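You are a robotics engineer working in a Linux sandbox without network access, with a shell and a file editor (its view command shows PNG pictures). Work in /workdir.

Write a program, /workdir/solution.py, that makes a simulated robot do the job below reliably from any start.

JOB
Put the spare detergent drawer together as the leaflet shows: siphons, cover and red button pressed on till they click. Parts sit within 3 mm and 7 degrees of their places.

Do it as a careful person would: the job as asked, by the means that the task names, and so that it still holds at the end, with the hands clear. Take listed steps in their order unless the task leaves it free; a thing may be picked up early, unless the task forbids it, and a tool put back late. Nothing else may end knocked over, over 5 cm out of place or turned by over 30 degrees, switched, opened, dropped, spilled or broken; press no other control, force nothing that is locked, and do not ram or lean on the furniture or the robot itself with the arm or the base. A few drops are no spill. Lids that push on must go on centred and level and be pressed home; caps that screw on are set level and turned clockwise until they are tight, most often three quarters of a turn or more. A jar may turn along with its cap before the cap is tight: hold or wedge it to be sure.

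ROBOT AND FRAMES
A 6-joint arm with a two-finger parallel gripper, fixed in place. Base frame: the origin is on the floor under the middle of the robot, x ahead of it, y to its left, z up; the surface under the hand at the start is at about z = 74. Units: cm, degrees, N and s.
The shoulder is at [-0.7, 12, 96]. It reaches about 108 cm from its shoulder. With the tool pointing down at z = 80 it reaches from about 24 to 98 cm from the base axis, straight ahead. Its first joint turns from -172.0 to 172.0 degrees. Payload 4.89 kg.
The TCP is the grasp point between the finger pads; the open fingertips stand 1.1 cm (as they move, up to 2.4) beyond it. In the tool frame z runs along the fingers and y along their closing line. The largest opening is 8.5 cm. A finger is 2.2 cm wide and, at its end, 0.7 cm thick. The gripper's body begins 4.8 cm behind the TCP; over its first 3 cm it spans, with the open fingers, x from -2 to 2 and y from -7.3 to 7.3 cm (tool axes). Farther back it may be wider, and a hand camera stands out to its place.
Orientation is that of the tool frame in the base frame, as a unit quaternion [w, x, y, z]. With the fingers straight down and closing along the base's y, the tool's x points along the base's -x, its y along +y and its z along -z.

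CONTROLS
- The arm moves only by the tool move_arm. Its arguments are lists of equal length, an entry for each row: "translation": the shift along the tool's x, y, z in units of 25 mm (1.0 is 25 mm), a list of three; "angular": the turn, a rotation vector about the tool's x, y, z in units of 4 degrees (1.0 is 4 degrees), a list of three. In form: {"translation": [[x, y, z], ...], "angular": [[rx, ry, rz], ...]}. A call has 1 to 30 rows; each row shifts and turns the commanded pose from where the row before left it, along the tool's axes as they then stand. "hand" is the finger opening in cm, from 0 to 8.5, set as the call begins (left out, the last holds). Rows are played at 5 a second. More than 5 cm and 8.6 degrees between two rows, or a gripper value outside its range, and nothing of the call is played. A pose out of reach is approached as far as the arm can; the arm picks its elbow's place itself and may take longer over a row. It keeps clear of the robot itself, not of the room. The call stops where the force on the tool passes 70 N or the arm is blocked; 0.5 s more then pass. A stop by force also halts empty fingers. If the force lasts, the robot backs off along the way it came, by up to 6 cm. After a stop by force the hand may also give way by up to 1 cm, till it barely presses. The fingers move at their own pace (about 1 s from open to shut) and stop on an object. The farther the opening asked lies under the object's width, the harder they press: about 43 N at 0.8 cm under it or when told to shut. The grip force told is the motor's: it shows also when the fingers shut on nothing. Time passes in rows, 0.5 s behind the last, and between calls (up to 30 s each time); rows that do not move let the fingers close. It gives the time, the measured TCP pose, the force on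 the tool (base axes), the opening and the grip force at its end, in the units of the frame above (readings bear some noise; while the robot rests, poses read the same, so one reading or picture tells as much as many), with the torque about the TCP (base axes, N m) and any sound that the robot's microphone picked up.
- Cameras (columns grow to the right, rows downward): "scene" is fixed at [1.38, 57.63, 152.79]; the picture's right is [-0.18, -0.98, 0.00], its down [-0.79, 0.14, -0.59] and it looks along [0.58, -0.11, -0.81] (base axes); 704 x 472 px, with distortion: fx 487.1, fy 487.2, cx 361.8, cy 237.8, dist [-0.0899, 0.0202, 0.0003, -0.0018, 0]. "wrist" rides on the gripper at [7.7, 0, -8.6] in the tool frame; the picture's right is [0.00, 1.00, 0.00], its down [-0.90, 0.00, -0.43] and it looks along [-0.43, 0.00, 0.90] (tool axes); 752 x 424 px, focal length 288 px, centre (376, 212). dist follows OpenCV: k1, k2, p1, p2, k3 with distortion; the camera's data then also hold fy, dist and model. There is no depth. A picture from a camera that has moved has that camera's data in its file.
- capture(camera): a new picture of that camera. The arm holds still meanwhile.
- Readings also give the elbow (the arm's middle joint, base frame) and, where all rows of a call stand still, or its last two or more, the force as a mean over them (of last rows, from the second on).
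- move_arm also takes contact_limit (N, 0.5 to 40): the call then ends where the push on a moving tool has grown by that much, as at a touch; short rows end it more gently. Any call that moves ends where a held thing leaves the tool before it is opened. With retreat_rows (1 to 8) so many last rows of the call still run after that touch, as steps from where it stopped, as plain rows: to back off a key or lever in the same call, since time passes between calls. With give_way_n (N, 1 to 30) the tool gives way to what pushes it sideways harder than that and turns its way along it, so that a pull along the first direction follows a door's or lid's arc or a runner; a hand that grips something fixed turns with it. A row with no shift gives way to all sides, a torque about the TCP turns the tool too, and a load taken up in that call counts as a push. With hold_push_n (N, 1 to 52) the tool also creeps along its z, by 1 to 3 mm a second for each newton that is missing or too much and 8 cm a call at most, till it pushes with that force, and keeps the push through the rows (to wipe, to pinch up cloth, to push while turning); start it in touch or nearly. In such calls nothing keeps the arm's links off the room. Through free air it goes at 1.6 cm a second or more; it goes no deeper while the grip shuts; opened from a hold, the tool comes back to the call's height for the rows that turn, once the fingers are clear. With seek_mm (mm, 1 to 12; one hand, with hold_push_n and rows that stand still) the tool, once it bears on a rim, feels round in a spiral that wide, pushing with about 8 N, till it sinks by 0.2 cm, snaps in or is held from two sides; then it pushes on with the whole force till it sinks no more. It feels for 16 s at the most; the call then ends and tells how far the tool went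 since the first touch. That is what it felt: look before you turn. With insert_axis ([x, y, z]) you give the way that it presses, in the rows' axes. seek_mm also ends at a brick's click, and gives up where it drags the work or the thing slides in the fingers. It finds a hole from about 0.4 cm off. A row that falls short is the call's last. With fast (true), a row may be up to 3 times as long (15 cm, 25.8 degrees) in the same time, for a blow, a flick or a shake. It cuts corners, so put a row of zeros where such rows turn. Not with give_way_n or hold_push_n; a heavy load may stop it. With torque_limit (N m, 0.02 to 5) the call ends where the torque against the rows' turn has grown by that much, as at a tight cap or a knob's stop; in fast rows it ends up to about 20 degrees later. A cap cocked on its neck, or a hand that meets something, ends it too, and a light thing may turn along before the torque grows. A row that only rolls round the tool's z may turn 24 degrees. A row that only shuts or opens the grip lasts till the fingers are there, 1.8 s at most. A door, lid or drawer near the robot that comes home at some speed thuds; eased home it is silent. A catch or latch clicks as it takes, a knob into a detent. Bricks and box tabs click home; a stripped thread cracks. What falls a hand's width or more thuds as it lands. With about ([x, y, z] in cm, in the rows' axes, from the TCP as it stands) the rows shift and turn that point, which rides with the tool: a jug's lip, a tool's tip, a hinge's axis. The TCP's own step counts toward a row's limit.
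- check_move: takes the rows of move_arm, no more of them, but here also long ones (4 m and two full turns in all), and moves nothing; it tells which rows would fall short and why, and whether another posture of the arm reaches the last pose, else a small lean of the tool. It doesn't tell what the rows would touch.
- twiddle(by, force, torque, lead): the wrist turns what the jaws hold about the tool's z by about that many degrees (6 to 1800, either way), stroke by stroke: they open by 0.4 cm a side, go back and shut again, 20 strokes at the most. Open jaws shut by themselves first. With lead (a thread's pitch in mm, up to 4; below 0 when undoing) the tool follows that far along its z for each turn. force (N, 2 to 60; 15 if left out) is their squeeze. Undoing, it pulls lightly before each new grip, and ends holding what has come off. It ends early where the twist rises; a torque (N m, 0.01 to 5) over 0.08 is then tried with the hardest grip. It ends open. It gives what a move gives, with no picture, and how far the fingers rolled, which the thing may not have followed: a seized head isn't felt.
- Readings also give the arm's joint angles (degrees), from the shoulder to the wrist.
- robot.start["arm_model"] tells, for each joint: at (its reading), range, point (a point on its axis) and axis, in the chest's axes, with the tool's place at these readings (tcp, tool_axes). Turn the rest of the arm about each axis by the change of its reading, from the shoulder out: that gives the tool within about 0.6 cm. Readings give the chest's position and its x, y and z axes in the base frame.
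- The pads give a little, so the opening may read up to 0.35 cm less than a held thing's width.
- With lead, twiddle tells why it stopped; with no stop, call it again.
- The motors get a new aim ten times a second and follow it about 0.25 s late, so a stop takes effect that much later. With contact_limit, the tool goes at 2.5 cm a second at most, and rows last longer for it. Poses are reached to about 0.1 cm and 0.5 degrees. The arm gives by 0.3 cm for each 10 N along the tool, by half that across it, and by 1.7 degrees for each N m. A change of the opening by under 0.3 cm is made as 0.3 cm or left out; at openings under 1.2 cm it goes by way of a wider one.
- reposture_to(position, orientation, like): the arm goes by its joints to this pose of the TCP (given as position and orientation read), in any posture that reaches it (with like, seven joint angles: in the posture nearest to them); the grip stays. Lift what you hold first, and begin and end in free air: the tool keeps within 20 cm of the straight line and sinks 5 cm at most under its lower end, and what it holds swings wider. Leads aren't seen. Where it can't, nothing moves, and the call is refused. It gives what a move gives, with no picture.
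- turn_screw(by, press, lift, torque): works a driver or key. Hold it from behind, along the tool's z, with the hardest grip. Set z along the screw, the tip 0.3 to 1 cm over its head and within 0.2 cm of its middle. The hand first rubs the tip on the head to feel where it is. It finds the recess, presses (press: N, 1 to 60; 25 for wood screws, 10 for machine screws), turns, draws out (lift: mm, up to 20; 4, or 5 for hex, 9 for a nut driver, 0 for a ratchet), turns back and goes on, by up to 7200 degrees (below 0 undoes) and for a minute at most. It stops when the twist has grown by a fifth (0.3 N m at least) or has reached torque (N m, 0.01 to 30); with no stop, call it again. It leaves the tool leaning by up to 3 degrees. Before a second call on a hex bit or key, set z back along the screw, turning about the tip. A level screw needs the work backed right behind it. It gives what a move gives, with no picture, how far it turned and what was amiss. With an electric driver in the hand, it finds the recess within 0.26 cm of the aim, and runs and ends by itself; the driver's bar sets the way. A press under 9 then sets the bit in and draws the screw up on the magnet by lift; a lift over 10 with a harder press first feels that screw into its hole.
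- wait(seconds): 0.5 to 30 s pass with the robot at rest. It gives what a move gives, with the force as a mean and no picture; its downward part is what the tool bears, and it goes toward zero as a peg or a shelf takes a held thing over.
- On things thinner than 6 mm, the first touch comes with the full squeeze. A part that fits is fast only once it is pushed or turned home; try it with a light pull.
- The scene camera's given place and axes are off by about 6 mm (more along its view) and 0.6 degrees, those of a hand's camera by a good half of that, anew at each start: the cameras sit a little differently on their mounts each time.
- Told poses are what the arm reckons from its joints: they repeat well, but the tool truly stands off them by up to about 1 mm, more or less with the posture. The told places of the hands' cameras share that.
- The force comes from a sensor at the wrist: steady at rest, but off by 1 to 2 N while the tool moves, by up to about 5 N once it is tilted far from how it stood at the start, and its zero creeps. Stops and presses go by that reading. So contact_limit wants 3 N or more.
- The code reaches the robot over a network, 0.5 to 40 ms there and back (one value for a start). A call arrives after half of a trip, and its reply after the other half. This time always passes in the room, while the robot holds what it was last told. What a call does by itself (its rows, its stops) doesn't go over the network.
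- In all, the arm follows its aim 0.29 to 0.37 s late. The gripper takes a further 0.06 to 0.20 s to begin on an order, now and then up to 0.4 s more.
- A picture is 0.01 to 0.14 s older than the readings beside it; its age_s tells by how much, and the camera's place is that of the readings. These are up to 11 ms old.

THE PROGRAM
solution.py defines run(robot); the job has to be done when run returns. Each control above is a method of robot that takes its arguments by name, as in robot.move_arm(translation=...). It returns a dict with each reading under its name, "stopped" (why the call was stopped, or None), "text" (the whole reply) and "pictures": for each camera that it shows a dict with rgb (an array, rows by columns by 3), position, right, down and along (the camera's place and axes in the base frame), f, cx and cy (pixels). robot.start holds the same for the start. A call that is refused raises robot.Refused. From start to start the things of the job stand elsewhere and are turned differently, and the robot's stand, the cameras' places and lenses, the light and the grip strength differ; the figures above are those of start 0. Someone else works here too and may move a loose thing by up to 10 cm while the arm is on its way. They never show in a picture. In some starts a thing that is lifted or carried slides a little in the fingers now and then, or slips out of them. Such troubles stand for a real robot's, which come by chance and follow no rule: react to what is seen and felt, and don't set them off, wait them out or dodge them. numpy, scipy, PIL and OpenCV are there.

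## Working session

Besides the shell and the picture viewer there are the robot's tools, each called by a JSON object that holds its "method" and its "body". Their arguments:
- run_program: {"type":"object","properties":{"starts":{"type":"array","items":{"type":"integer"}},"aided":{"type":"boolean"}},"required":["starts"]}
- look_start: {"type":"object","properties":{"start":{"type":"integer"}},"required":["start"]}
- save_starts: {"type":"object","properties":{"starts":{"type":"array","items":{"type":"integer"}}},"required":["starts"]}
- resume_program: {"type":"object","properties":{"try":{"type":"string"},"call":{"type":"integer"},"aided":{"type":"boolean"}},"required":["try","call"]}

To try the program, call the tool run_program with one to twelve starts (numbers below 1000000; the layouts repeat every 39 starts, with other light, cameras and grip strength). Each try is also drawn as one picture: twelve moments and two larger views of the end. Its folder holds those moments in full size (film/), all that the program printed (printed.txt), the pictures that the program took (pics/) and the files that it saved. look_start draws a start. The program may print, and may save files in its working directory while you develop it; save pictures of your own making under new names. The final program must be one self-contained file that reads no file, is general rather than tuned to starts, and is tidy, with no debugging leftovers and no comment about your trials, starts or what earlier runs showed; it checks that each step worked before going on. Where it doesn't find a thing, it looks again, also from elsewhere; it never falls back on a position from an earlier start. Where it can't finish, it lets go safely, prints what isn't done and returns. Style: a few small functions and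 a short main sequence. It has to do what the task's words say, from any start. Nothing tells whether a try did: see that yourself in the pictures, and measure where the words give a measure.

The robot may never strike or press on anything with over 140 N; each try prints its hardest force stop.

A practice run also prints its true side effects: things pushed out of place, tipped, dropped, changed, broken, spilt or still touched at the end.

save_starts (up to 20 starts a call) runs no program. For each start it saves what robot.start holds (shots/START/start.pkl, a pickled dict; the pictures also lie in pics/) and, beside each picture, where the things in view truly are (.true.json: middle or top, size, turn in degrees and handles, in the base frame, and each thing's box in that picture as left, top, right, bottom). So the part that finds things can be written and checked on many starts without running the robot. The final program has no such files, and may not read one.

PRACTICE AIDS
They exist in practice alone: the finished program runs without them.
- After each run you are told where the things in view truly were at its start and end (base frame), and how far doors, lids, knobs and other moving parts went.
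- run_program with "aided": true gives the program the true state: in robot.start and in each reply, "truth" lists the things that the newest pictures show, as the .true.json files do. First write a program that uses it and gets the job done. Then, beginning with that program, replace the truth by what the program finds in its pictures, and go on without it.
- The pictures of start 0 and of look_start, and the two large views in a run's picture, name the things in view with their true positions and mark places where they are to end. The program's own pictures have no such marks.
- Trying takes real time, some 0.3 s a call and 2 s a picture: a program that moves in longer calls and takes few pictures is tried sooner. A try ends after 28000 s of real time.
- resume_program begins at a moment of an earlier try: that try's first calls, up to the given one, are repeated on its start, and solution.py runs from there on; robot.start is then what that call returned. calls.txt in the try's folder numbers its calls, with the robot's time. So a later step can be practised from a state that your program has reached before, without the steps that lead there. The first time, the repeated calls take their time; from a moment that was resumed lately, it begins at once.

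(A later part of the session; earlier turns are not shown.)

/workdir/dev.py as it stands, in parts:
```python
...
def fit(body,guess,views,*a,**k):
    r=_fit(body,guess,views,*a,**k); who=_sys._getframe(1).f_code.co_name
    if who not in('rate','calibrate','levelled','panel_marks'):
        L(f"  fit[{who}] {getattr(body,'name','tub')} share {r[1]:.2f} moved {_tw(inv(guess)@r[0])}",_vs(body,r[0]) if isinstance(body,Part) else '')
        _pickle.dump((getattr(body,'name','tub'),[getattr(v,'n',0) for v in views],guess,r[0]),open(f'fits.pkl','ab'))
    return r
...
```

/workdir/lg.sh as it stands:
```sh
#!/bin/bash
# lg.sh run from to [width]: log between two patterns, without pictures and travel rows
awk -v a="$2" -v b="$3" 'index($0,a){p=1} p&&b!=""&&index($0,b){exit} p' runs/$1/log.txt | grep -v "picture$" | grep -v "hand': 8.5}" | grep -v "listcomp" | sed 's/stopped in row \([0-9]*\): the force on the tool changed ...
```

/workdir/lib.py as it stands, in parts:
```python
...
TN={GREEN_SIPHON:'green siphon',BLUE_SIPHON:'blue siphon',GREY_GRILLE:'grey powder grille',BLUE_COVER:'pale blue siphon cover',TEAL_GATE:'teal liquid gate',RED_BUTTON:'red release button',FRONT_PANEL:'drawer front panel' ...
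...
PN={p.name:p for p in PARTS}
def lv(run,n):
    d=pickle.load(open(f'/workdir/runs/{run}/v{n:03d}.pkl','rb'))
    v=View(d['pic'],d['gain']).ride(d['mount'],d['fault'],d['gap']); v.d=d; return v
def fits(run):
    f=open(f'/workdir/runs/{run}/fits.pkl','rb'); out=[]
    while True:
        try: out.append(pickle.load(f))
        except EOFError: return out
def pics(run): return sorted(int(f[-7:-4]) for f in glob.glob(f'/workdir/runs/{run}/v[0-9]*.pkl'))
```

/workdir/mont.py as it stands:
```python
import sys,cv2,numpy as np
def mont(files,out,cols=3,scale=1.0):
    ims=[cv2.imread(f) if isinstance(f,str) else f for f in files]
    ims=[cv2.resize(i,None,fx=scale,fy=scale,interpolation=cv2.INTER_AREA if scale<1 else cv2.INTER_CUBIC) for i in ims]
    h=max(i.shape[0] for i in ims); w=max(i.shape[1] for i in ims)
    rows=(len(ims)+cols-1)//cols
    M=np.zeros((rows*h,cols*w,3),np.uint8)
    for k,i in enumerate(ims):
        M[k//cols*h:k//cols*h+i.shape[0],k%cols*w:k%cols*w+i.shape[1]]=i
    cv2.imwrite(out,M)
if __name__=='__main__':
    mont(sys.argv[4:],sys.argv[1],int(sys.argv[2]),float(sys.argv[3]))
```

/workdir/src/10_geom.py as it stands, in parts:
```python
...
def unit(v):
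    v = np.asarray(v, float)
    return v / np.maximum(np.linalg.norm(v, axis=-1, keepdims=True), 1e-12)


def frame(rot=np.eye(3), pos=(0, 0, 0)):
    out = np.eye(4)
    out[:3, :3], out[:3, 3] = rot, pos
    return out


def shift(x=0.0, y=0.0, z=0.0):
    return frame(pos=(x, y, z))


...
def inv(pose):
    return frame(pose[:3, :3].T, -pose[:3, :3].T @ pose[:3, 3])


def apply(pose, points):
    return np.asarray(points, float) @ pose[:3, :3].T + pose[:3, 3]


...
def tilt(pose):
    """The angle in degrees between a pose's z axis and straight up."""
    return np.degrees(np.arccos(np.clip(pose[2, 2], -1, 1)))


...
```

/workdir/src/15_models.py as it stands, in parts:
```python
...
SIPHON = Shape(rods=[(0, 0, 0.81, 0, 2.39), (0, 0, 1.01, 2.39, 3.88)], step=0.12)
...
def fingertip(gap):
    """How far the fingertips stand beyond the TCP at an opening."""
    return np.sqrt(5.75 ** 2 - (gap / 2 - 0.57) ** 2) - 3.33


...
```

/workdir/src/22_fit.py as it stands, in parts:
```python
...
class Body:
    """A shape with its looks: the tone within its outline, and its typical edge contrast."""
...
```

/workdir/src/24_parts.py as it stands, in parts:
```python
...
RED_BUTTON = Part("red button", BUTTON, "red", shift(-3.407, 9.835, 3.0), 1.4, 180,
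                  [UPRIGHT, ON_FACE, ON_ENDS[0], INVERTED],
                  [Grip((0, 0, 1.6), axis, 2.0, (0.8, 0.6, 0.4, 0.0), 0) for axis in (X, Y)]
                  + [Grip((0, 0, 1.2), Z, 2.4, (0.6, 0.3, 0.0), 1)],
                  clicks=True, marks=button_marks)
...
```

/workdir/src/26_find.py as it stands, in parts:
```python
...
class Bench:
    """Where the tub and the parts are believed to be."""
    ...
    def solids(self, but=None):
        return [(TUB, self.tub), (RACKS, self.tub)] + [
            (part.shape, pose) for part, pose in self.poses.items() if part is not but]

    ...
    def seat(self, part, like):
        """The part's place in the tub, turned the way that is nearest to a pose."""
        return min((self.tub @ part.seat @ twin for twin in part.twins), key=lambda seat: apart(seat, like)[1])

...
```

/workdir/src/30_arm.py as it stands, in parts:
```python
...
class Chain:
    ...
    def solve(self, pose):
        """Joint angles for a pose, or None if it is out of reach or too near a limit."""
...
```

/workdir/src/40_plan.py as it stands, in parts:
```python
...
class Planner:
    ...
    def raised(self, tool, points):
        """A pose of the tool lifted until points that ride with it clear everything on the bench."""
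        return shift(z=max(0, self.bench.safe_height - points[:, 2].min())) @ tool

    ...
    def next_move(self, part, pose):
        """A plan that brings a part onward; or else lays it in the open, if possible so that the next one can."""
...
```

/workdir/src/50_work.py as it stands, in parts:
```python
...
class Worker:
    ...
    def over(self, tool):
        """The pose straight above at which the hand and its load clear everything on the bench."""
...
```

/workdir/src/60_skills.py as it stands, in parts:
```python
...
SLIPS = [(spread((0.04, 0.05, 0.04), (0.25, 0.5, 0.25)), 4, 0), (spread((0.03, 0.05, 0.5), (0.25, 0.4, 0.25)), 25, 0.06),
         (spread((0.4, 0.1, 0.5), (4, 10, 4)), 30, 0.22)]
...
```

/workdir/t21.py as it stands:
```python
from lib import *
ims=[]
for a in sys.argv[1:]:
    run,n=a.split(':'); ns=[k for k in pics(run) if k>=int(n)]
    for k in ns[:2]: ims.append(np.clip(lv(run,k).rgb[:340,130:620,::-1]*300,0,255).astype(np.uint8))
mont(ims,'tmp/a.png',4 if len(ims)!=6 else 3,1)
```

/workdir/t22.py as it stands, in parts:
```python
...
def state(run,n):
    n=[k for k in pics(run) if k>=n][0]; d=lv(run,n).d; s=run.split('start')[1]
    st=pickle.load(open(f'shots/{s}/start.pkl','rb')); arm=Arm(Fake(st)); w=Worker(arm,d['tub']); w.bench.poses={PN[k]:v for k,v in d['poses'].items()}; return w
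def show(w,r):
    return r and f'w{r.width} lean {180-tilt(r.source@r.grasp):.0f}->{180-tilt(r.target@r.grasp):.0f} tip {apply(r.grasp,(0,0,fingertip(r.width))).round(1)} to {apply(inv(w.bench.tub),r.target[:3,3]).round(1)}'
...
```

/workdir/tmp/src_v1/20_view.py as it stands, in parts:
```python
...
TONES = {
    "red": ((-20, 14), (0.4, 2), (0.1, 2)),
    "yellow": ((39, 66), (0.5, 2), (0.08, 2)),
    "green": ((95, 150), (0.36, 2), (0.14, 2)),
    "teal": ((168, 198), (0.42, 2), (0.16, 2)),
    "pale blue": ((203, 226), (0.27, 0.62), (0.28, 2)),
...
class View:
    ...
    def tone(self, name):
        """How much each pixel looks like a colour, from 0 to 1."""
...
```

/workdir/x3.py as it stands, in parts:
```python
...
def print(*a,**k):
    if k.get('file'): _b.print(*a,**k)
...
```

```bash
cd /workdir && grep "fit\[.*siphon share" runs/018_start28/log.txt | grep -v "pick" | cut -c1-130 | head -40; python t21.py 018_start28:48 018_start28:89 018_start28:167 018_start28:268 018_start27:48 018_start27:130
```

```text
  fit[sense_load] green siphon share 0.16 moved [-0.01 -0.12  0.05] [-0.1  0.  -0. ] vs truth [-0.04 -0.18 -0.15] tilt 1
  fit[sense_load] green siphon share 0.17 moved [ 0.02 -0.    0.57] [0.1 0.1 0. ] vs truth [-0.01 -0.07  0.37] tilt 1
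  fit[sense_load] green siphon share 0.22 moved [-0.04 -0.22 -0.09] [1.3 1.1 0.1] vs truth [-0.04 -0.33 -0.29] tilt 1
  fit[sense_load] green siphon share 0.52 moved [-0.01 -0.09  0.03] [-0.4  0.  -0. ] vs truth [-0.02  0.04 -0.13] tilt 5
  fit[sense_load] green siphon share 0.52 moved [-0.01 -0.05  0.05] [-0.2  0.  -0. ] vs truth [-0.05  0.04 -0.1 ] tilt 5
  fit[sense_load] green siphon share 0.60 moved [-0.02  0.    0.03] [8.2 0.7 0.1] vs truth [ 0.18  0.05 -0.14] tilt 5
  fit[sense_load] green siphon share 0.07 moved [-0.05  0.01 -0.04] [ 0.1 -0.2  0. ] vs truth [-0.09  0.11  0.16] tilt 0
  fit[sense_load] green siphon share 0.20 moved [ 0.02  0.01 -0.61] [ 0.1 -0.2  0. ] vs truth [-0.03  0.15 -0.41] tilt 0
  fit[sense_load] green siphon share 0.21 moved [ 0.26  0.05 -1.13] [-0.7  3.6  0. ] vs truth [ 0.26  0.39 -0.94] tilt 0
  fit[sense_load] green siphon share 0.29 moved [ 0.05 -0.02  0.01] [ 0.  -0.1 -0. ] vs truth [-0.   -0.01 -0.27] tilt 0
  fit[sense_load] green siphon share 0.28 moved [ 0.03 -0.02  0.04] [-0.  -0.1 -0. ] vs truth [-0.01 -0.02 -0.24] tilt 0
  fit[sense_load] green siphon share 0.29 moved [ 0.3   0.11 -0.56] [-0.2  4.6  0.1] vs truth [ 0.29  0.31 -0.85] tilt 0
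  fit[sense_load] green siphon share 0.23 moved [0.06 0.02 0.02] [ 0.1 -0.2  0. ] vs truth [-0.07  0.01 -0.3 ] tilt 1
  fit[sense_load] green siphon share 0.23 moved [0.02 0.01 0.07] [ 0.1 -0.1  0. ] vs truth [-0.09 -0.01 -0.25] tilt 1
  fit[sense_load] green siphon share 0.27 moved [ 0.31  0.18 -0.58] [0.7 5.  0. ] vs truth [ 0.23  0.35 -0.91] tilt 1
  fit[sense_load] blue siphon share 0.51 moved [-0.04 -0.08  0.03] [-0.3  0.   0. ] vs truth [-0.1   0.01 -0.06] tilt 86
  fit[sense_load] blue siphon share 0.56 moved [-0.04 -0.2   0.05] [-0.1  0.   0. ] vs truth [-0.06  0.03 -0.18] tilt 86
  fit[sense_load] blue siphon share 0.62 moved [-0.04 -0.44  0.13] [-2.3  0.   0.1] vs truth [ 0.01  0.07 -0.35] tilt 86
  fit[sense_load] blue siphon share 0.16 moved [ 0.   -0.05  0.12] [-0.2 -0.  -0. ] vs truth [ 0.05  0.1  -0.09] tilt 5
  fit[sense_load] blue siphon share 0.21 moved [ 0.02 -0.02  0.21] [-0.2 -0.   0. ] vs truth [ 0.02  0.11 -0.  ] tilt 5
  fit[sense_load] blue siphon share 0.37 moved [-0.04 -0.66 -0.04] [ 4.2 -0.3 -0.7] vs truth [ 0.81  0.05 -0.26] tilt 5
  fit[sense_load] blue siphon share 0.17 moved [-0.07 -0.01  0.04] [ 0.1  0.1 -0. ] vs truth [-0.08 -0.03 -0.19] tilt 7
  fit[sense_load] blue siphon share 0.25 moved [-0.08 -0.01  0.26] [-0.   0.1 -0. ] vs truth [-0.08 -0.04  0.02] tilt 7
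  fit[sense_load] blue siphon share 0.46 moved [ 0.06 -0.9  -0.14] [ 4.9 -1.8 -0.5] vs truth [ 0.98  0.03 -0.38] tilt 7
  fit[sense_load] blue siphon share 0.18 moved [-0.01 -0.04 -0.02] [-0. -0. -0.] vs truth [-0.08 -0.1   0.03] tilt 0
  fit[sense_load] blue siphon share 0.25 moved [ 0.03 -0.03 -0.17] [-0.  -0.2 -0. ] vs truth [-0.06 -0.08 -0.11] tilt 0
  fit[sense_load] blue siphon share 0.28 moved [ 0.24  0.02 -0.62] [-1.5  2.9  0.1] vs truth [ 0.16  0.16 -0.56] tilt 0
  fit[sense_load] blue siphon share 0.12 moved [ 0.01  0.   -0.01] [ 0.  -0.1 -0. ] vs truth [-0.16 -0.01  0.04] tilt 0
  fit[sense_load] blue siphon share 0.18 moved [ 0.03 -0.01 -0.15] [ 0.  -0.2 -0. ] vs truth [-0.14 -0.01 -0.1 ] tilt 0
  fit[sense_load] blue siphon share 0.25 moved [ 0.22  0.18 -0.58] [1.8 3.1 0.1] vs truth [ 0.06  0.25 -0.54] tilt 0
  fit[sense_load] blue siphon share 0.20 moved [ 0.02 -0.01  0.01] [-0.2  0.1 -0. ] vs truth [-0.01  0.07 -0.31] tilt 3
  fit[sense_load] blue siphon share 0.19 moved [ 0.02 -0.02  0.07] [-0.1  0.1 -0. ] vs truth [-0.02  0.06 -0.25] tilt 3
  fit[sense_load] blue siphon share 0.26 moved [ 0.05  0.02 -0.31] [-5.6  3.4  0.1] vs truth [ 0.18  0.23 -0.64] tilt 3
  fit[sense_load] blue siphon share 0.19 moved [ 0.03 -0.01  0.02] [-0.1  0.  -0. ] vs truth [ 0.01  0.06 -0.31] tilt 3
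  fit[sense_load] blue siphon share 0.19 moved [ 0.02 -0.02  0.05] [-0.1  0.  -0. ] vs truth [-0.    0.05 -0.27] tilt 3
  fit[sense_load] blue siphon share 0.25 moved [ 0.05  0.   -0.3 ] [-6.1  2.5  0. ] vs truth [ 0.17  0.23 -0.63] tilt 3
  fit[sense_load] blue siphon share 0.22 moved [ 0.07 -0.02  0.02] [ 0.  -0.2 -0. ] vs truth [-0.08 -0.   -0.24] tilt 0
  fit[sense_load] blue siphon share 0.20 moved [ 0.04 -0.03  0.06] [ 0.  -0.2 -0. ] vs truth [-0.1  -0.02 -0.19] tilt 0
  fit[sense_load] blue siphon share 0.26 moved [ 0.25 -0.05 -0.4 ] [-2.6  3.  -0.1] vs truth [ 0.15  0.2  -0.66] tilt 0
  fit[sense_load] blue siphon share 0.21 moved [ 0.09 -0.01  0.03] [ 0.1 -0.3 -0. ] vs truth [-0.1  -0.02 -0.19] tilt 1
```

View /workdir/tmp/a.png

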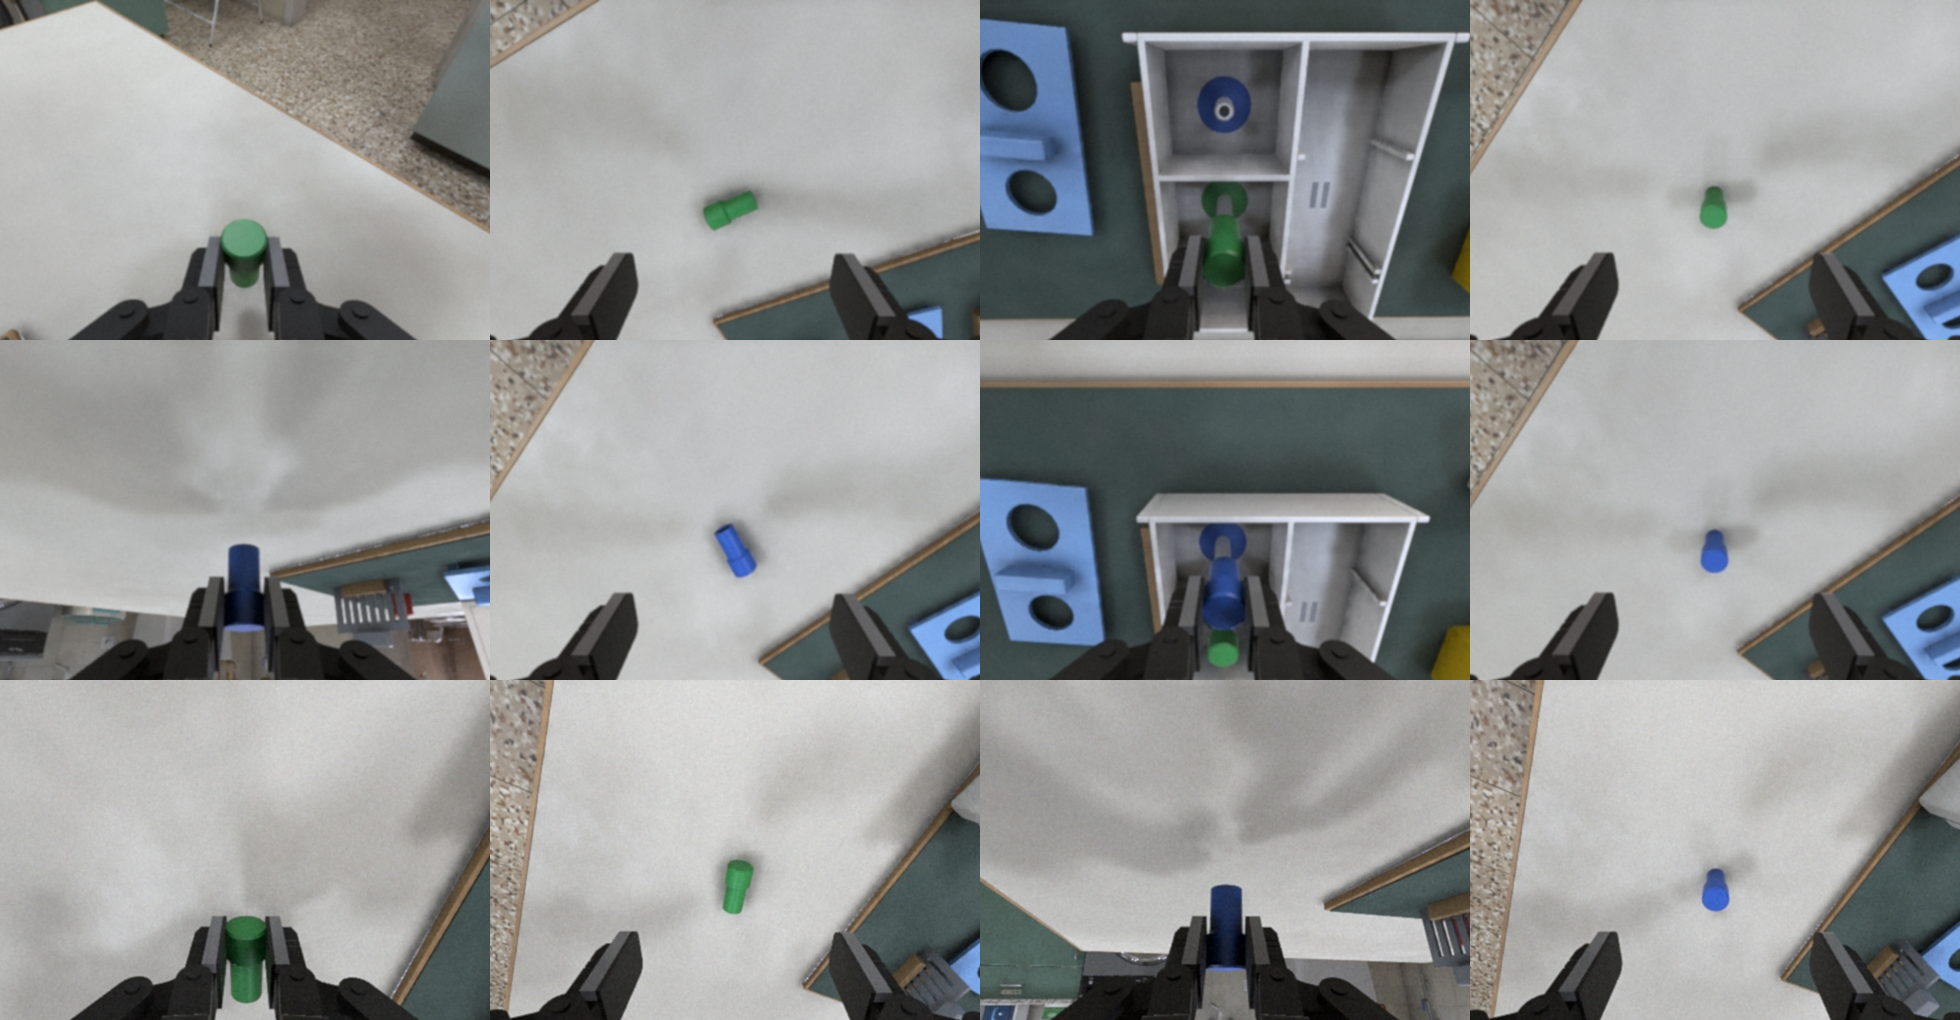

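```bash
cd /workdir && cat > t29.py <<'E'
from lib import *
ims=[]
for run,n,t in [('018_start28',48,'green'),('018_start28',89,'green'),('018_start28',167,'blue'),('018_start28',268,'blue'),('018_start27',48,'green'),('018_start27',130,'blue')]:
    v=lv(run,[k for k in pics(run) if k>=n][0])
    c=(slice(160,320),slice(310,440))
    hsv=cv2.cvtColor(v.rgb,cv2.COLOR_RGB2HSV)
    ims.append(np.vstack([np.clip(v.rgb[c][...,::-1]*350,0,255),np.dstack([v.tone(t)[c]*255]*3),np.dstack([hsv[...,1][c]*255]*3)]).astype(np.uint8))
mont(ims,'tmp/a.png',6,2)
# camera stats
for run in sorted(d.split('/')[-1] for d in glob.glob('runs/01[68]*')):
    ns=pics(run)
    try: V=[lv(run,n) for n in ns[2:6]]
    except Exception: continue
    s={}
    for t in ('green','blue','pale blue','red','yellow','teal'):
        vals=np.concatenate([cv2.cvtColor(v.rgb,cv2.COLOR_RGB2HSV)[...,1][cv2.erode((v.tone(t)>0.5).astype(np.uint8),np.ones((3,3)))>0] for v in V])
        s[t]=np.median(vals) if len(vals) else 0
    g=[]
    for v in V:
        gr=v.rgb.mean(2); a=np.hypot(cv2.Sobel(gr,-1,1,0),cv2.Sobel(gr,-1,0,1)); b=cv2.GaussianBlur(gr,(0,0),1.5); b=np.hypot(cv2.Sobel(b,-1,1,0),cv2.Sobel(b,-1,0,1))
        m=b>np.percentile(b,99); g.append(np.percentile(a[m]/b[m],80))
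    print(run,' '.join(f'{k} {x:.2f}' for k,x in s.items()),'sharp %.2f'%np.mean(g),'gain',(V[0].gain*255).round(2))
E
python t29.py
```

```text
016_start10 green 0.54 blue 0.68 pale blue 0.45 red 0.64 yellow 0.83 teal 0.71 sharp 2.16 gain [0.98 1.   1.09]
016_start12 green 0.51 blue 0.68 pale blue 0.46 red 0.62 yellow 0.82 teal 0.64 sharp 1.93 gain [1.06 1.09 1.11]
016_start13 green 0.53 blue 0.68 pale blue 0.46 red 0.63 yellow 0.82 teal 0.69 sharp 2.01 gain [1.09 1.12 1.18]
016_start17 green 0.52 blue 0.67 pale blue 0.47 red 0.71 yellow 0.83 teal 0.69 sharp 1.78 gain [1.14 1.21 1.33]
016_start19 green 0.51 blue 0.70 pale blue 0.45 red 0.60 yellow 0.80 teal 0.68 sharp 1.85 gain [0.97 0.94 0.92]
016_start20 green 0.51 blue 0.70 pale blue 0.46 red 0.65 yellow 0.84 teal 0.71 sharp 2.05 gain [1.15 1.19 1.26]
016_start22 green 0.49 blue 0.69 pale blue 0.47 red 0.66 yellow 0.85 teal 0.66 sharp 1.87 gain [1.13 1.21 1.32]
016_start23 green 0.52 blue 0.70 pale blue 0.47 red 0.68 yellow 0.83 teal 0.69 sharp 2.16 gain [1.08 1.11 1.16]
016_start24 green 0.48 blue 0.64 pale blue 0.45 red 0.69 yellow 0.84 teal 0.69 sharp 1.72 gain [0.96 1.06 1.22]
016_start3 green 0.53 blue 0.68 pale blue 0.45 red 0.70 yellow 0.80 teal 0.70 sharp 1.81 gain [1.21 1.25 1.3 ]
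016_start6 green 0.47 blue 0.66 pale blue 0.46 red 0.71 yellow 0.83 teal 0.70 sharp 1.66 gain [1.02 1.09 1.2 ]
016_start7 green 0.52 blue 0.71 pale blue 0.46 red 0.67 yellow 0.84 teal 0.72 sharp 1.60 gain [1.34 1.43 1.59]
018_start10 green 0.54 blue 0.68 pale blue 0.45 red 0.64 yellow 0.83 teal 0.71 sharp 2.16 gain [0.98 1.   1.09]
018_start17 green 0.51 blue 0.67 pale blue 0.47 red 0.70 yellow 0.82 teal 0.69 sharp 1.78 gain [1.14 1.22 1.34]
018_start20 green 0.51 blue 0.70 pale blue 0.46 red 0.65 yellow 0.83 teal 0.71 sharp 2.05 gain [1.15 1.19 1.26]
018_start22 green 0.49 blue 0.69 pale blue 0.47 red 0.65 yellow 0.85 teal 0.66 sharp 1.87 gain [1.13 1.21 1.32]
018_start24 green 0.48 blue 0.64 pale blue 0.45 red 0.69 yellow 0.83 teal 0.69 sharp 1.72 gain [0.96 1.06 1.23]
018_start25 green 0.51 blue 0.68 pale blue 0.46 red 0.63 yellow 0.81 teal 0.69 sharp 1.67 gain [1.18 1.2  1.24]
018_start27 green 0.50 blue 0.68 pale blue 0.45 red 0.68 yellow 0.83 teal 0.70 sharp 1.80 gain [1.08 1.14 1.27]
018_start28 green 0.52 blue 0.67 pale blue 0.46 red 0.67 yellow 0.85 teal 0.64 sharp 1.55 gain [0.95 1.01 1.14]
018_start29 green 0.52 blue 0.69 pale blue 0.45 red 0.66 yellow 0.79 teal 0.69 sharp 1.60 gain [1.05 1.08 1.1 ]
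018_start30 green 0.52 blue 0.67 pale blue 0.46 red 0.64 yellow 0.80 teal 0.70 sharp 1.64 gain [1.15 1.11 1.1 ]
018_start33 green 0.48 blue 0.66 pale blue 0.46 red 0.70 yellow 0.85 teal 0.71 sharp 2.02 gain [1.   1.07 1.19]
018_start7 green 0.52 blue 0.71 pale blue 0.46 red 0.67 yellow 0.84 teal 0.72 sharp 1.60 gain [1.34 1.43 1.59]
```

View /workdir/tmp/a.png

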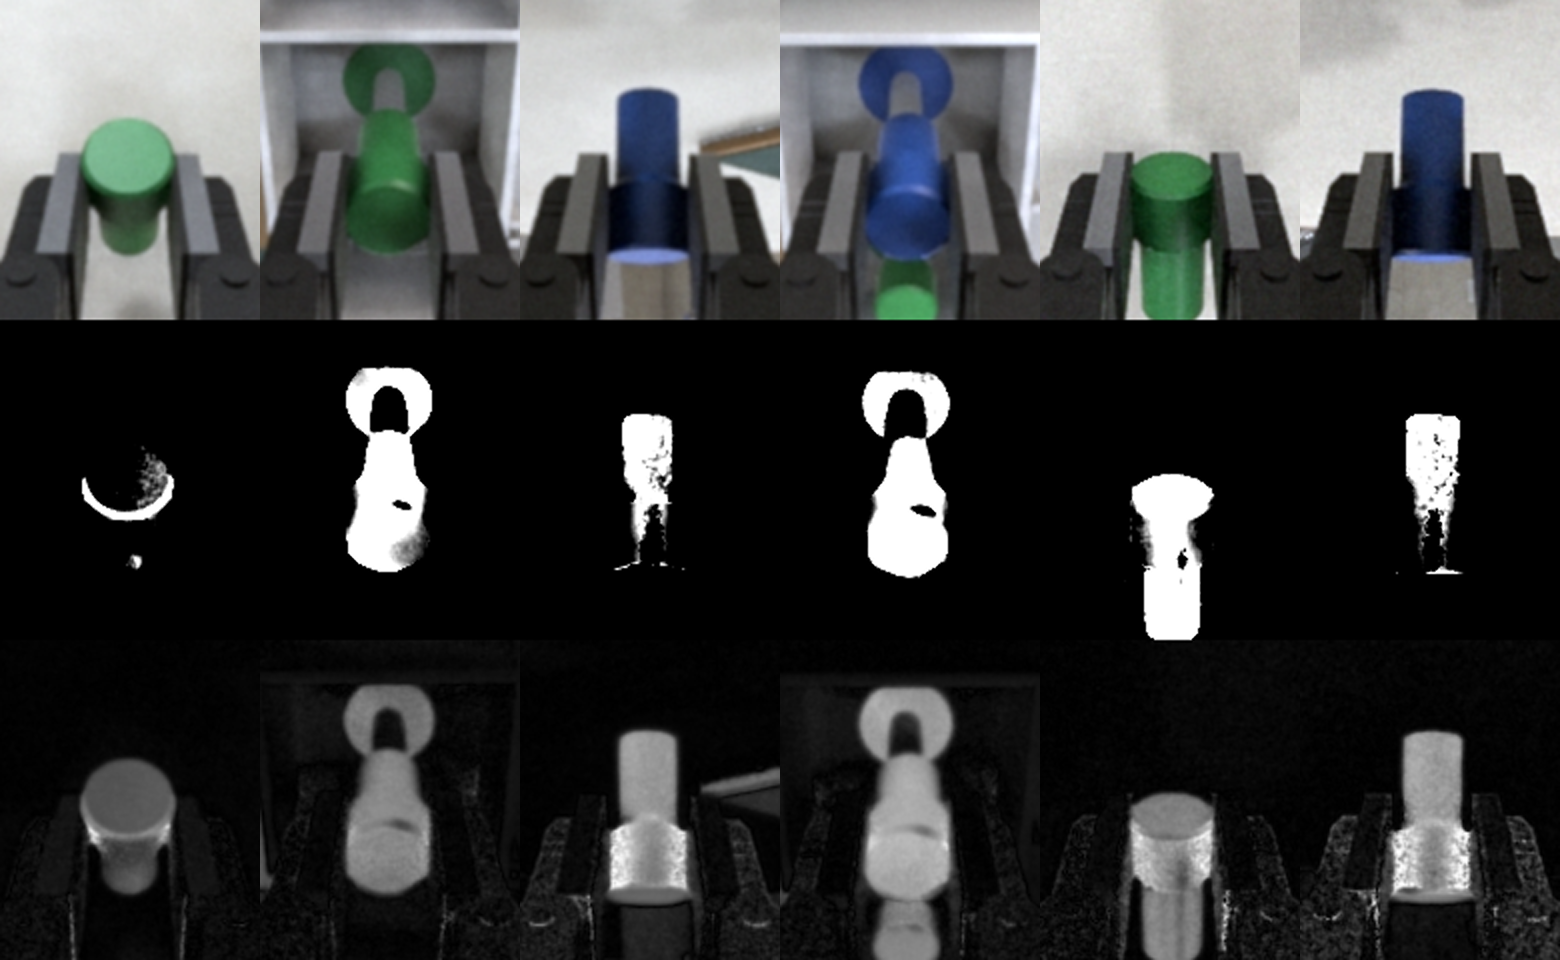

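```bash
cd /workdir && cat > t30.py <<'E'
from lib import *
TONES['green2']=((95,152),(0.22,2),(0.05,2)); TONES['blue2']=((212,250),(0.42,2),(0.05,2))
cases=[]
for run in sorted(d.split('/')[-1] for d in glob.glob('runs/01[68]*')):
    seen=set()
    try: F=fits(run)
    except Exception: continue
    for name,ns,guess,res in F:
        if 'siphon' in name and 'cover' not in name and len(ns)==1 and ns[0] not in seen:
            v=lv(run,ns[0])
            if v.d['held'] and v.d['held'][0]==name: seen.add(ns[0]); cases.append((run,ns[0],PN[name],guess))
print(len(cases))
out={k:[] for k in range(4)}
for run,n,part,guess in cases:
    v=lv(run,n); tool=v.d['tool']; w=v.d['held'][2]
    b=Bench(v.d['tub']); b.poses={PN[k]:x for k,x in v.d['poses'].items()}
    across = unit(np.cross(tool[:3, 1], Z))
    pads = frame(np.c_[across, tool[:3, 1], np.cross(across, tool[:3, 1])], apply(tool, (0, 0, fingertip(w) - 0.6)))
    t=v.d['truth'].get(TN[part])
    for k,(fill,con) in enumerate([('',0.05),('2',0.05),('2',0.03),('2',0.02)]):
        body=Body(SIPHON,part.tone+fill,con)
        fs=[fit(body,guess,[v],sigma,b.solids(),search,pivot=pads)+(m,i) for i,(sigma,search,m) in enumerate(SLIPS)]
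        pose,share,_,i=max(fs,key=lambda f:f[1]-f[2])
        out[k].append(np.r_[share,i,apply(pose,part.shape.middle)-t['centre'],abs(tilt(pose)-t['tilt'])])
runs=np.array([c[0] for c in cases])
for k,o in out.items():
    o=np.array(o); e=o[:,2:5].copy()
    for r in set(runs): e[runs==r]-=np.median(e[runs==r],0)
    print(k,'share pct',np.percentile(o[:,0],[0,2,10,50]).round(2),'hyp',np.bincount(o[:,1].astype(int)),'xy',np.percentile(np.hypot(e[:,0],e[:,1]),[50,90,98,100]).round(2),'z',np.percentile(abs(e[:,2]),[50,90,98,100]).round(2),'tilt',np.percentile(o[:,5],[50,90,98,100]).round(1))
pickle.dump((cases and [(c[0],c[1]) for c in cases],out),open('tmp/t30.pkl','wb'))
E
time python t30.py
```

```text
146
0 share pct [0.16 0.19 0.24 0.38] hyp [135   4   7] xy [0.06 0.15 0.42 1.02] z [0.06 0.16 0.24 0.79] tilt [0.6 1.  2.9 4.8]
1 share pct [0.26 0.27 0.35 0.53] hyp [137   4   5] xy [0.06 0.14 0.4  0.93] z [0.06 0.15 0.26 0.86] tilt [0.6 1.  2.8 4.4]
2 share pct [0.38 0.41 0.49 0.65] hyp [137   6   3] xy [0.06 0.14 0.29 0.94] z [0.06 0.16 0.22 0.79] tilt [0.6 1.  2.5 4.4]
3 share pct [0.47 0.5  0.59 0.72] hyp [137   6   3] xy [0.06 0.14 0.29 0.94] z [0.06 0.16 0.21 0.25] tilt [0.6 1.  2.7 4.5]
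real	0m43.525s
user	1m12.668s
sys	0m1.185s
```

```bash
cd /workdir && ./lg.sh 018_start29 "INSTALL red" "INSTALL front" 170 | grep -v "locate\|fit\[" | head -75
```

```text
INSTALL red button
  plan red button w2.0 open 3.4 lean 0->0 tip [ 0.   -0.55  1.6 ] side [-0.  0.  1.] to [-3.41  9.84  3.15]
PICK red button
   #254 t533 21r h3.4 -> [10.69 -6.64  8.8 ] tilt 0.3 F[0. 0. 0.] gap 3.36/0  
   #255 t534 2r cl8 -> [10.57 -6.69  8.02] tilt 0.3 F[1. 1. 1.] gap 3.36/0  
   #257 t536 4r {} -> [10.7  -6.65  7.61] tilt 0.4 F[ 1.  0. -0.] gap 3.36/0  
   #258 t538 8r cl7 -> [10.58 -6.62  3.95] tilt 0.4 F[0. 0. 1.] gap 3.36/0  
   #259 t540 1r h1.0 -> [10.58 -6.62  3.94] tilt 0.4 F[1. 0. 0.] gap 1.99/28  
   #260 t542 7r {} -> [10.56 -6.66 11.78] tilt 0.4 F[ 0.  0. -1.] gap 1.99/28  
INSERT
TROUBLE a pose is out of reach
   #261 t543 3r {} -> [10.56 -6.66 11.76] tilt 0.4 F[ 0. -0. -0.] gap 1.99/28  
   #262 t545 8r {} -> [ 12.37 -24.59  11.74] tilt 0.2 F[1. 0. 0.] gap 1.99/28  
   #263 t548 5r cl8 -> [ 12.44 -24.68   5.83] tilt 0.5 F[0. 0. 0.] gap 0.95/0 stopped in row 5: the held thing left the tool; the commanded pose is  
TROUBLE stopped in row 5: the held thing left the tool; the commanded pose is now the measured one
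   #264 t550 3r {} -> [ 12.44 -24.68   5.83] tilt 0.5 F[1. 0. 0.] gap 0.95/0  
   #265 t551 4r {} -> [ 12.42 -24.73  10.21] tilt 0.5 F[ 1.  0. -0.] gap 0.95/0  
  plan red button None
  plan red button w2.0 open 3.4 lean 45->45 tip [0.   0.11 0.93] side [0. 0. 1.] to [ 12.   -25.    -1.11]
PICK red button
   #279 t588 15r h3.4 -> [ 17.58 -20.     9.57] tilt 45.0 F[ 0. -1.  1.] gap 3.36/0  
   #280 t590 4r cl8 -> [ 17.51 -20.04   5.7 ] tilt 45.1 F[-0. -0.  1.] gap 3.36/0  
   #282 t592 4r {} -> [ 17.75 -19.9    5.24] tilt 44.8 F[ 0. -0.  2.] gap 3.36/0  
   #283 t594 8r cl7 -> [ 17.77 -19.89   1.63] tilt 44.8 F[-0. -0.  1.] gap 3.36/0  
   #284 t595 1r h1.0 -> [ 17.77 -19.9    1.63] tilt 44.8 F[-0. -0.  1.] gap 1.99/30  
   #285 t597 7r {} -> [ 17.85 -19.86  10.57] tilt 44.8 F[-0. -1.  1.] gap 1.99/29  
PUT_DOWN
   #286 t602 18r {} -> [ 13.67 -25.46  10.45] tilt 45.3 F[1. 1. 0.] gap 1.99/30  
   #287 t605 6r cl8 -> [ 13.69 -25.4    4.03] tilt 44.8 F[ 1.  1. -0.] gap 1.99/30  
  in hand [0.13 0.04 0.03] [ 0.  -0.1  0. ] vs truth [-0.12  0.16 -0.17] tilt 0
   #289 t607 4r {} -> [ 13.89 -25.57   2.41] tilt 45.2 F[0. 1. 0.] gap 1.99/30  
   #290 t609 18r cl4 -> [ 13.91 -25.55   1.4 ] tilt 45.2 F[1. 1. 1.] gap 1.99/30 touch r10
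LET_GO
   #291 t610 1r h2.69 -> [ 13.91 -25.55   1.4 ] tilt 45.2 F[1. 1. 0.] gap 2.72/0  
   #292 t612 6r {} -> [ 16.02 -26.11   2.55] tilt 45.2 F[ 0.  0. -0.] gap 2.77/0  
   #293 t614 7r {} -> [ 16.01 -26.14  10.2 ] tilt 45.2 F[ 1.  1. -0.] gap 2.72/0  
  plan red button w2.0 open 3.4 lean 0->0 tip [0.   0.55 0.8 ] side [-0.  0.  1.] to [-3.41  9.84  3.15]
PICK red button
   #301 t636 6r h3.4 -> [ 12.72 -25.16   8.93] tilt 0.3 F[0. 0. 0.] gap 3.39/0  
   #302 t638 3r cl8 -> [ 12.7  -25.24   6.01] tilt 0.3 F[0. 0. 1.] gap 3.39/0  
   #304 t640 4r {} -> [ 12.75 -25.21   5.61] tilt 0.1 F[1. 0. 1.] gap 3.39/0  
   #305 t642 8r cl7 -> [ 12.77 -25.18   2.03] tilt 0.1 F[1. 0. 0.] gap 3.39/0  
   #306 t643 1r h1.0 -> [ 12.77 -25.18   2.03] tilt 0.1 F[1. 1. 0.] gap 1.99/28  
   #307 t645 7r {} -> [ 12.73 -25.2   11.03] tilt 0.1 F[ 1.  0. -0.] gap 1.99/29  
INSERT
TROUBLE a pose is out of reach
   #308 t646 3r {} -> [ 12.74 -25.19  11.02] tilt 0.1 F[ 0.  1. -0.] gap 1.99/29  
   #309 t648 3r {} -> [ 12.49 -25.12  10.92] tilt 0.1 F[0. 1. 0.] gap 1.99/29  
   #310 t651 5r cl8 -> [ 12.58 -25.19   5.09] tilt 0.4 F[1. 0. 0.] gap 1.99/29  
   #311 t655 18r cl4 -> [ 12.58 -25.2    2.08] tilt 0.4 F[0. 1. 1.] gap 1.99/29 touch r18
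LET_GO
   #312 t656 1r h2.69 -> [ 12.58 -25.2    2.08] tilt 0.4 F[1. 0. 0.] gap 2.72/0  
   #313 t658 5r {} -> [ 12.57 -25.16   4.52] tilt 0.4 F[ 1.  1. -0.] gap 2.77/0  
   #314 t660 5r {} -> [ 12.55 -25.21  10.16] tilt 0.4 F[1. 0. 0.] gap 2.77/0  
  plan red button w2.0 open 3.4 lean 0->0 tip [0.   0.55 0.8 ] side [-0. -0.  1.] to [-3.41  9.84  3.15]
PICK red button
   #322 t681 6r h3.4 -> [ 12.49 -25.13   8.88] tilt 0.4 F[1. 0. 1.] gap 3.36/0  
   #323 t683 3r cl8 -> [ 12.5  -25.17   6.09] tilt 0.2 F[1. 0. 0.] gap 3.36/0  
   #325 t685 4r {} -> [ 12.56 -25.13   5.59] tilt 0.3 F[1. 0. 1.] gap 3.36/0  
   #326 t687 8r cl7 -> [ 12.55 -25.12   2.01] tilt 0.3 F[1. 1. 1.] gap 3.36/0  
   #327 t688 1r h1.0 -> [ 12.55 -25.12   2.  ] tilt 0.3 F[1. 1. 0.] gap 1.99/30  
   #328 t690 7r {} -> [ 12.55 -25.12  11.  ] tilt 0.3 F[1. 0. 0.] gap 1.99/29  
INSERT
TROUBLE a pose is out of reach
   #329 t692 3r {} -> [ 12.56 -25.12  10.99] tilt 0.3 F[ 1.  1. -0.] gap 1.99/30  
   #330 t693 3r {} -> [ 12.56 -25.1   10.99] tilt 0.5 F[1. 0. 0.] gap 1.99/29  
   #331 t696 5r cl8 -> [ 12.45 -25.29   4.97] tilt 0.5 F[1. 1. 0.] gap 1.99/29  
   #332 t700 18r cl4 -> [ 12.48 -25.17   2.01] tilt 0.5 F[1. 0. 1.] gap 1.99/29 touch r17
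LET_GO
   #333 t701 1r h2.69 -> [ 12.48 -25.17   2.01] tilt 0.5 F[1. 1. 1.] gap 2.72/0  
   #334 t703 6r {} -> [ 12.46 -25.16   4.57] tilt 0.5 F[1. 0. 0.] gap 2.72/0  
   #335 t705 5r {} -> [ 12.45 -25.2   10.19] tilt 0.5 F[ 1.  0. -0.] gap 2.72/0  
  plan red button w2.0 open 3.4 lean 0->0 tip [0.   0.55 0.8 ] side [-0.  0.  1.] to [-3.41  9.84  3.15]
PICK red button
   #343 t732 30r h3.4 -> [ 11.26 -24.37   9.28] tilt 0.7 F[ 1.  1. -0.] gap 3.44/0  
```

```bash
cd /workdir && cat > t31.py <<'E'
from t22 import *
w=state('018_start29',256); part=RED_BUTTON
pl=w.planner; p=pl.next_move(part,w.bench.poses[part]); print(show(w,p))
tool=p.target@p.grasp
r=pl.raised(tool,apply(p.target,part.shape.corners)); print(tool[:3,3],r[:3,3],w.arm.chain.solve(r))
w.held=part; w.in_hand=inv(p.grasp); w.arm.reading=dict(w.arm.reading,finger_gap=2.0)
g=w.bench.seat(part,p.target)@shift(z=part.entry+1.6)@p.grasp
o=w.over(g); print(g[:3,3],o[:3,3],w.arm.chain.solve(o),w.arm.chain.solve(g))
for z in range(-2,8): print(z,w.arm.chain.solve(shift(z=z)@r))
print(w.arm.chain.limits)
E
python t31.py
```

```text
w2.0 lean 0->0 tip [ 0.  -0.6  1.6] to [-3.4  9.8  3.2]
[71.176 63.329 82.211] [71.176 63.329 86.865] None
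[71.176 63.329 85.061] [71.176 63.329 86.865] None [35.681 73.313  0.    15.131 88.41  89.991 -9.132]
-2 [35.681 73.285  0.    15.477 88.727 89.991 -9.132]
-1 None
0 None
1 None
2 None
3 None
4 None
5 None
6 None
7 None
[[-170.  170.]
 [ -95.  112.]
 [   0.    0.]
 [   2.  164.]
 [ -66.  273.]
 [-170.  170.]
 [-175.  175.]]
```

```bash
cd /workdir && grep -H "plan red.*9.84" runs/018*/log.txt | sed 's/runs.//; s/.log.txt//' | cut -c1-110; grep -h "^cpu" runs/018*/log.txt | tr '\n' ' '; ./lg.sh 018_start33 "INSTALL red" "INSTALL front" 170 | grep -v "locate\|fit\[" | tail -32
```

```text
018_start10:  plan red button w2.0 open 3.4 lean 0->0 tip [ 0.   -0.55  0.8 ] side [0. 0. 1.] to [-3.41  9.84 
018_start17:  plan red button w2.0 open 3.4 lean 0->0 tip [ 0.   -0.55  0.8 ] side [-0.  0.  1.] to [-3.41  9.
018_start20:  plan red button w2.0 open 3.4 lean 0->0 tip [ 0.   -0.55  0.8 ] side [-0.  0.  1.] to [-3.41  9.
018_start22:  plan red button w2.0 open 3.4 lean 0->0 tip [ 0.   -0.55  0.8 ] side [ 0. -0.  1.] to [-3.41  9.
018_start25:  plan red button w2.0 open 3.4 lean 0->0 tip [0.   0.55 0.8 ] side [0. 0. 1.] to [-3.41  9.84  3.
018_start27:  plan red button w2.0 open 3.4 lean 0->0 tip [ 0.   -0.55  0.8 ] side [ 0. -0.  1.] to [-3.41  9.
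018_start28:  plan red button w2.0 open 3.4 lean 0->0 tip [0.   0.55 0.8 ] side [-0. -0.  1.] to [-3.41  9.84 
018_start29:  plan red button w2.0 open 3.4 lean 0->0 tip [ 0.   -0.55  1.6 ] side [-0.  0.  1.] to [-3.41  9.
018_start29:  plan red button w2.0 open 3.4 lean 0->0 tip [0.   0.55 0.8 ] side [-0.  0.  1.] to [-3.41  9.84 
018_start29:  plan red button w2.0 open 3.4 lean 0->0 tip [0.   0.55 0.8 ] side [-0. -0.  1.] to [-3.41  9.84 
018_start29:  plan red button w2.0 open 3.4 lean 0->0 tip [0.   0.55 0.8 ] side [-0.  0.  1.] to [-3.41  9.84 
018_start29:  plan red button w2.0 open 3.4 lean 0->0 tip [ 0.   -0.55  0.8 ] side [0. 0. 1.] to [-3.41  9.84 
018_start29:  plan red button w2.0 open 3.4 lean 0->0 tip [ 0.   -0.55  0.8 ] side [-0. -0.  1.] to [-3.41  9.
018_start29:  plan red button w2.0 open 3.4 lean 0->0 tip [ 0.   -0.55  0.8 ] side [0. 0. 1.] to [-3.41  9.84 
018_start29:  plan red button w2.0 open 3.4 lean 0->0 tip [ 0.   -0.55  0.8 ] side [0. 0. 1.] to [-3.41  9.84 
018_start30:  plan red button w2.0 open 3.4 lean 0->0 tip [ 0.   -0.55  0.8 ] side [0. 0. 1.] to [-3.41  9.84 
018_start33:  plan red button w2.0 open 3.4 lean 15->15 tip [ 0.   -0.74  0.97] side [0. 0. 1.] to [-3.41  9.8
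018_start7:  plan red button w2.0 open 3.4 lean 0->0 tip [0.  0.  0.8] side [ 0. -0.  1.] to [-3.41  9.84  3.1
cpu 77.871308939 cpu 59.679618543000004 cpu 52.346420122 cpu 57.956539002 cpu 56.412417999 cpu 63.654896327 cpu 82.32408441199999 cpu 99.941042692 cpu 97.55585574 cpu 69.059279425 cpu 68.893883822 cpu 62.323454844000004   plan red button None
  plan red button w2.0 open 3.4 lean 15->15 tip [ 0.   -0.74  0.97] side [0. 0. 1.] to [-3.41  9.84  3.15]
PICK red button
   #292 t591 13r h3.4 -> [  2.02 -24.95   9.24] tilt 15.4 F[-1.  1. -1.] gap 3.36/0  
   #293 t593 4r cl8 -> [  2.04 -24.94   6.18] tilt 15.0 F[-1.  0. -0.] gap 3.36/0  
   #295 t594 4r {} -> [  2.13 -24.99   5.65] tilt 14.9 F[-1.  0. -0.] gap 3.36/0  
   #296 t596 7r cl7 -> [  2.09 -24.92   2.17] tilt 15.0 F[-1.  1. -0.] gap 3.36/0  
   #297 t597 1r h1.0 -> [  2.08 -24.91   2.18] tilt 15.0 F[-1.  0. -0.] gap 2.00/29  
   #298 t599 7r {} -> [  2.1  -24.87  11.1 ] tilt 15.0 F[-1.  0. -1.] gap 2.00/29  
INSERT
   #299 t604 20r {} -> [-3.32  9.88 11.28] tilt 14.8 F[-1. -2. -1.] gap 2.00/29  
   #300 t606 3r cl8 -> [-3.4   9.96  9.29] tilt 14.9 F[-1. -1.  0.] gap 2.00/29  
  in hand [ 0.   -0.01  0.  ] [ 0.   0.2 -0. ] vs truth [ 0.02  0.02 -0.01] tilt 0
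   #302 t607 4r {} -> [-3.38 10.02  8.67] tilt 15.4 F[-1. -2. -0.] gap 2.00/29  
  in hand [ 0.01 -0.03  0.02] [-0.  0.  0.] vs truth [ 0.01  0.05 -0.04] tilt 0
   #304 t609 4r {} -> [-3.48 10.05  8.58] tilt 14.9 F[-1. -1.  0.] gap 2.00/29  
   #305 t610 2r cl8 -> [-3.4  10.    8.16] tilt 14.9 F[-1. -1. -0.] gap 2.00/29  
   #306 t612 7r cl6 -> [-3.37 10.03  7.32] tilt 14.9 F[ 0. -0.  1.] gap 2.00/29  
   #307 t614 5r cl8 -> [-3.37 10.06  6.45] tilt 14.9 F[-0. -2.  1.] gap 2.00/28 touch r5
LET_GO
   #308 t615 1r h2.7 -> [-3.37 10.06  6.45] tilt 14.9 F[-1. -2.  0.] gap 2.73/0  
   #309 t617 6r {} -> [-3.4  10.03  8.9 ] tilt 14.8 F[-1. -1. -0.] gap 2.73/0  
PRESS red button
   #310 t618 3r {} -> [-3.39 10.04 10.4 ] tilt 14.9 F[-1. -1. -0.] gap 2.73/0  
   #311 t620 10r h0.0 -> [-3.23  9.97 10.49] tilt 6.1 F[-1. -0.  0.] gap 0.00/22  
   #312 t622 2r cl8 -> [-3.2   9.98  9.35] tilt 5.8 F[-1. -0. -0.] gap 0.00/22  
   #313 t624 12r cl4 -> [-3.2  10.02  7.92] tilt 5.8 F[-1. -0.  1.] gap 0.00/21 touch r11
   #314 t626 3r {'hold_push_n': 5} -> [-3.19 10.03  7.91] tilt 5.8 F[-1. -0.  5.] gap 0.00/22  
  touch 0.08
   #315 t627 5r {'hold_push_n': 15} -> [-3.18 10.09  7.89] tilt 5.9 F[-4. -2. 15.] gap 0.00/22  
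   #316 t629 5r {'hold_push_n': 27} -> [-3.19 10.1   7.76] tilt 5.8 F[-9. -2. 26.] gap 0.00/22  heard: snap
   #317 t630 5r {} -> [-3.16 10.08 10.13] tilt 5.8 F[-1. -0. -1.] gap 0.00/21  
```

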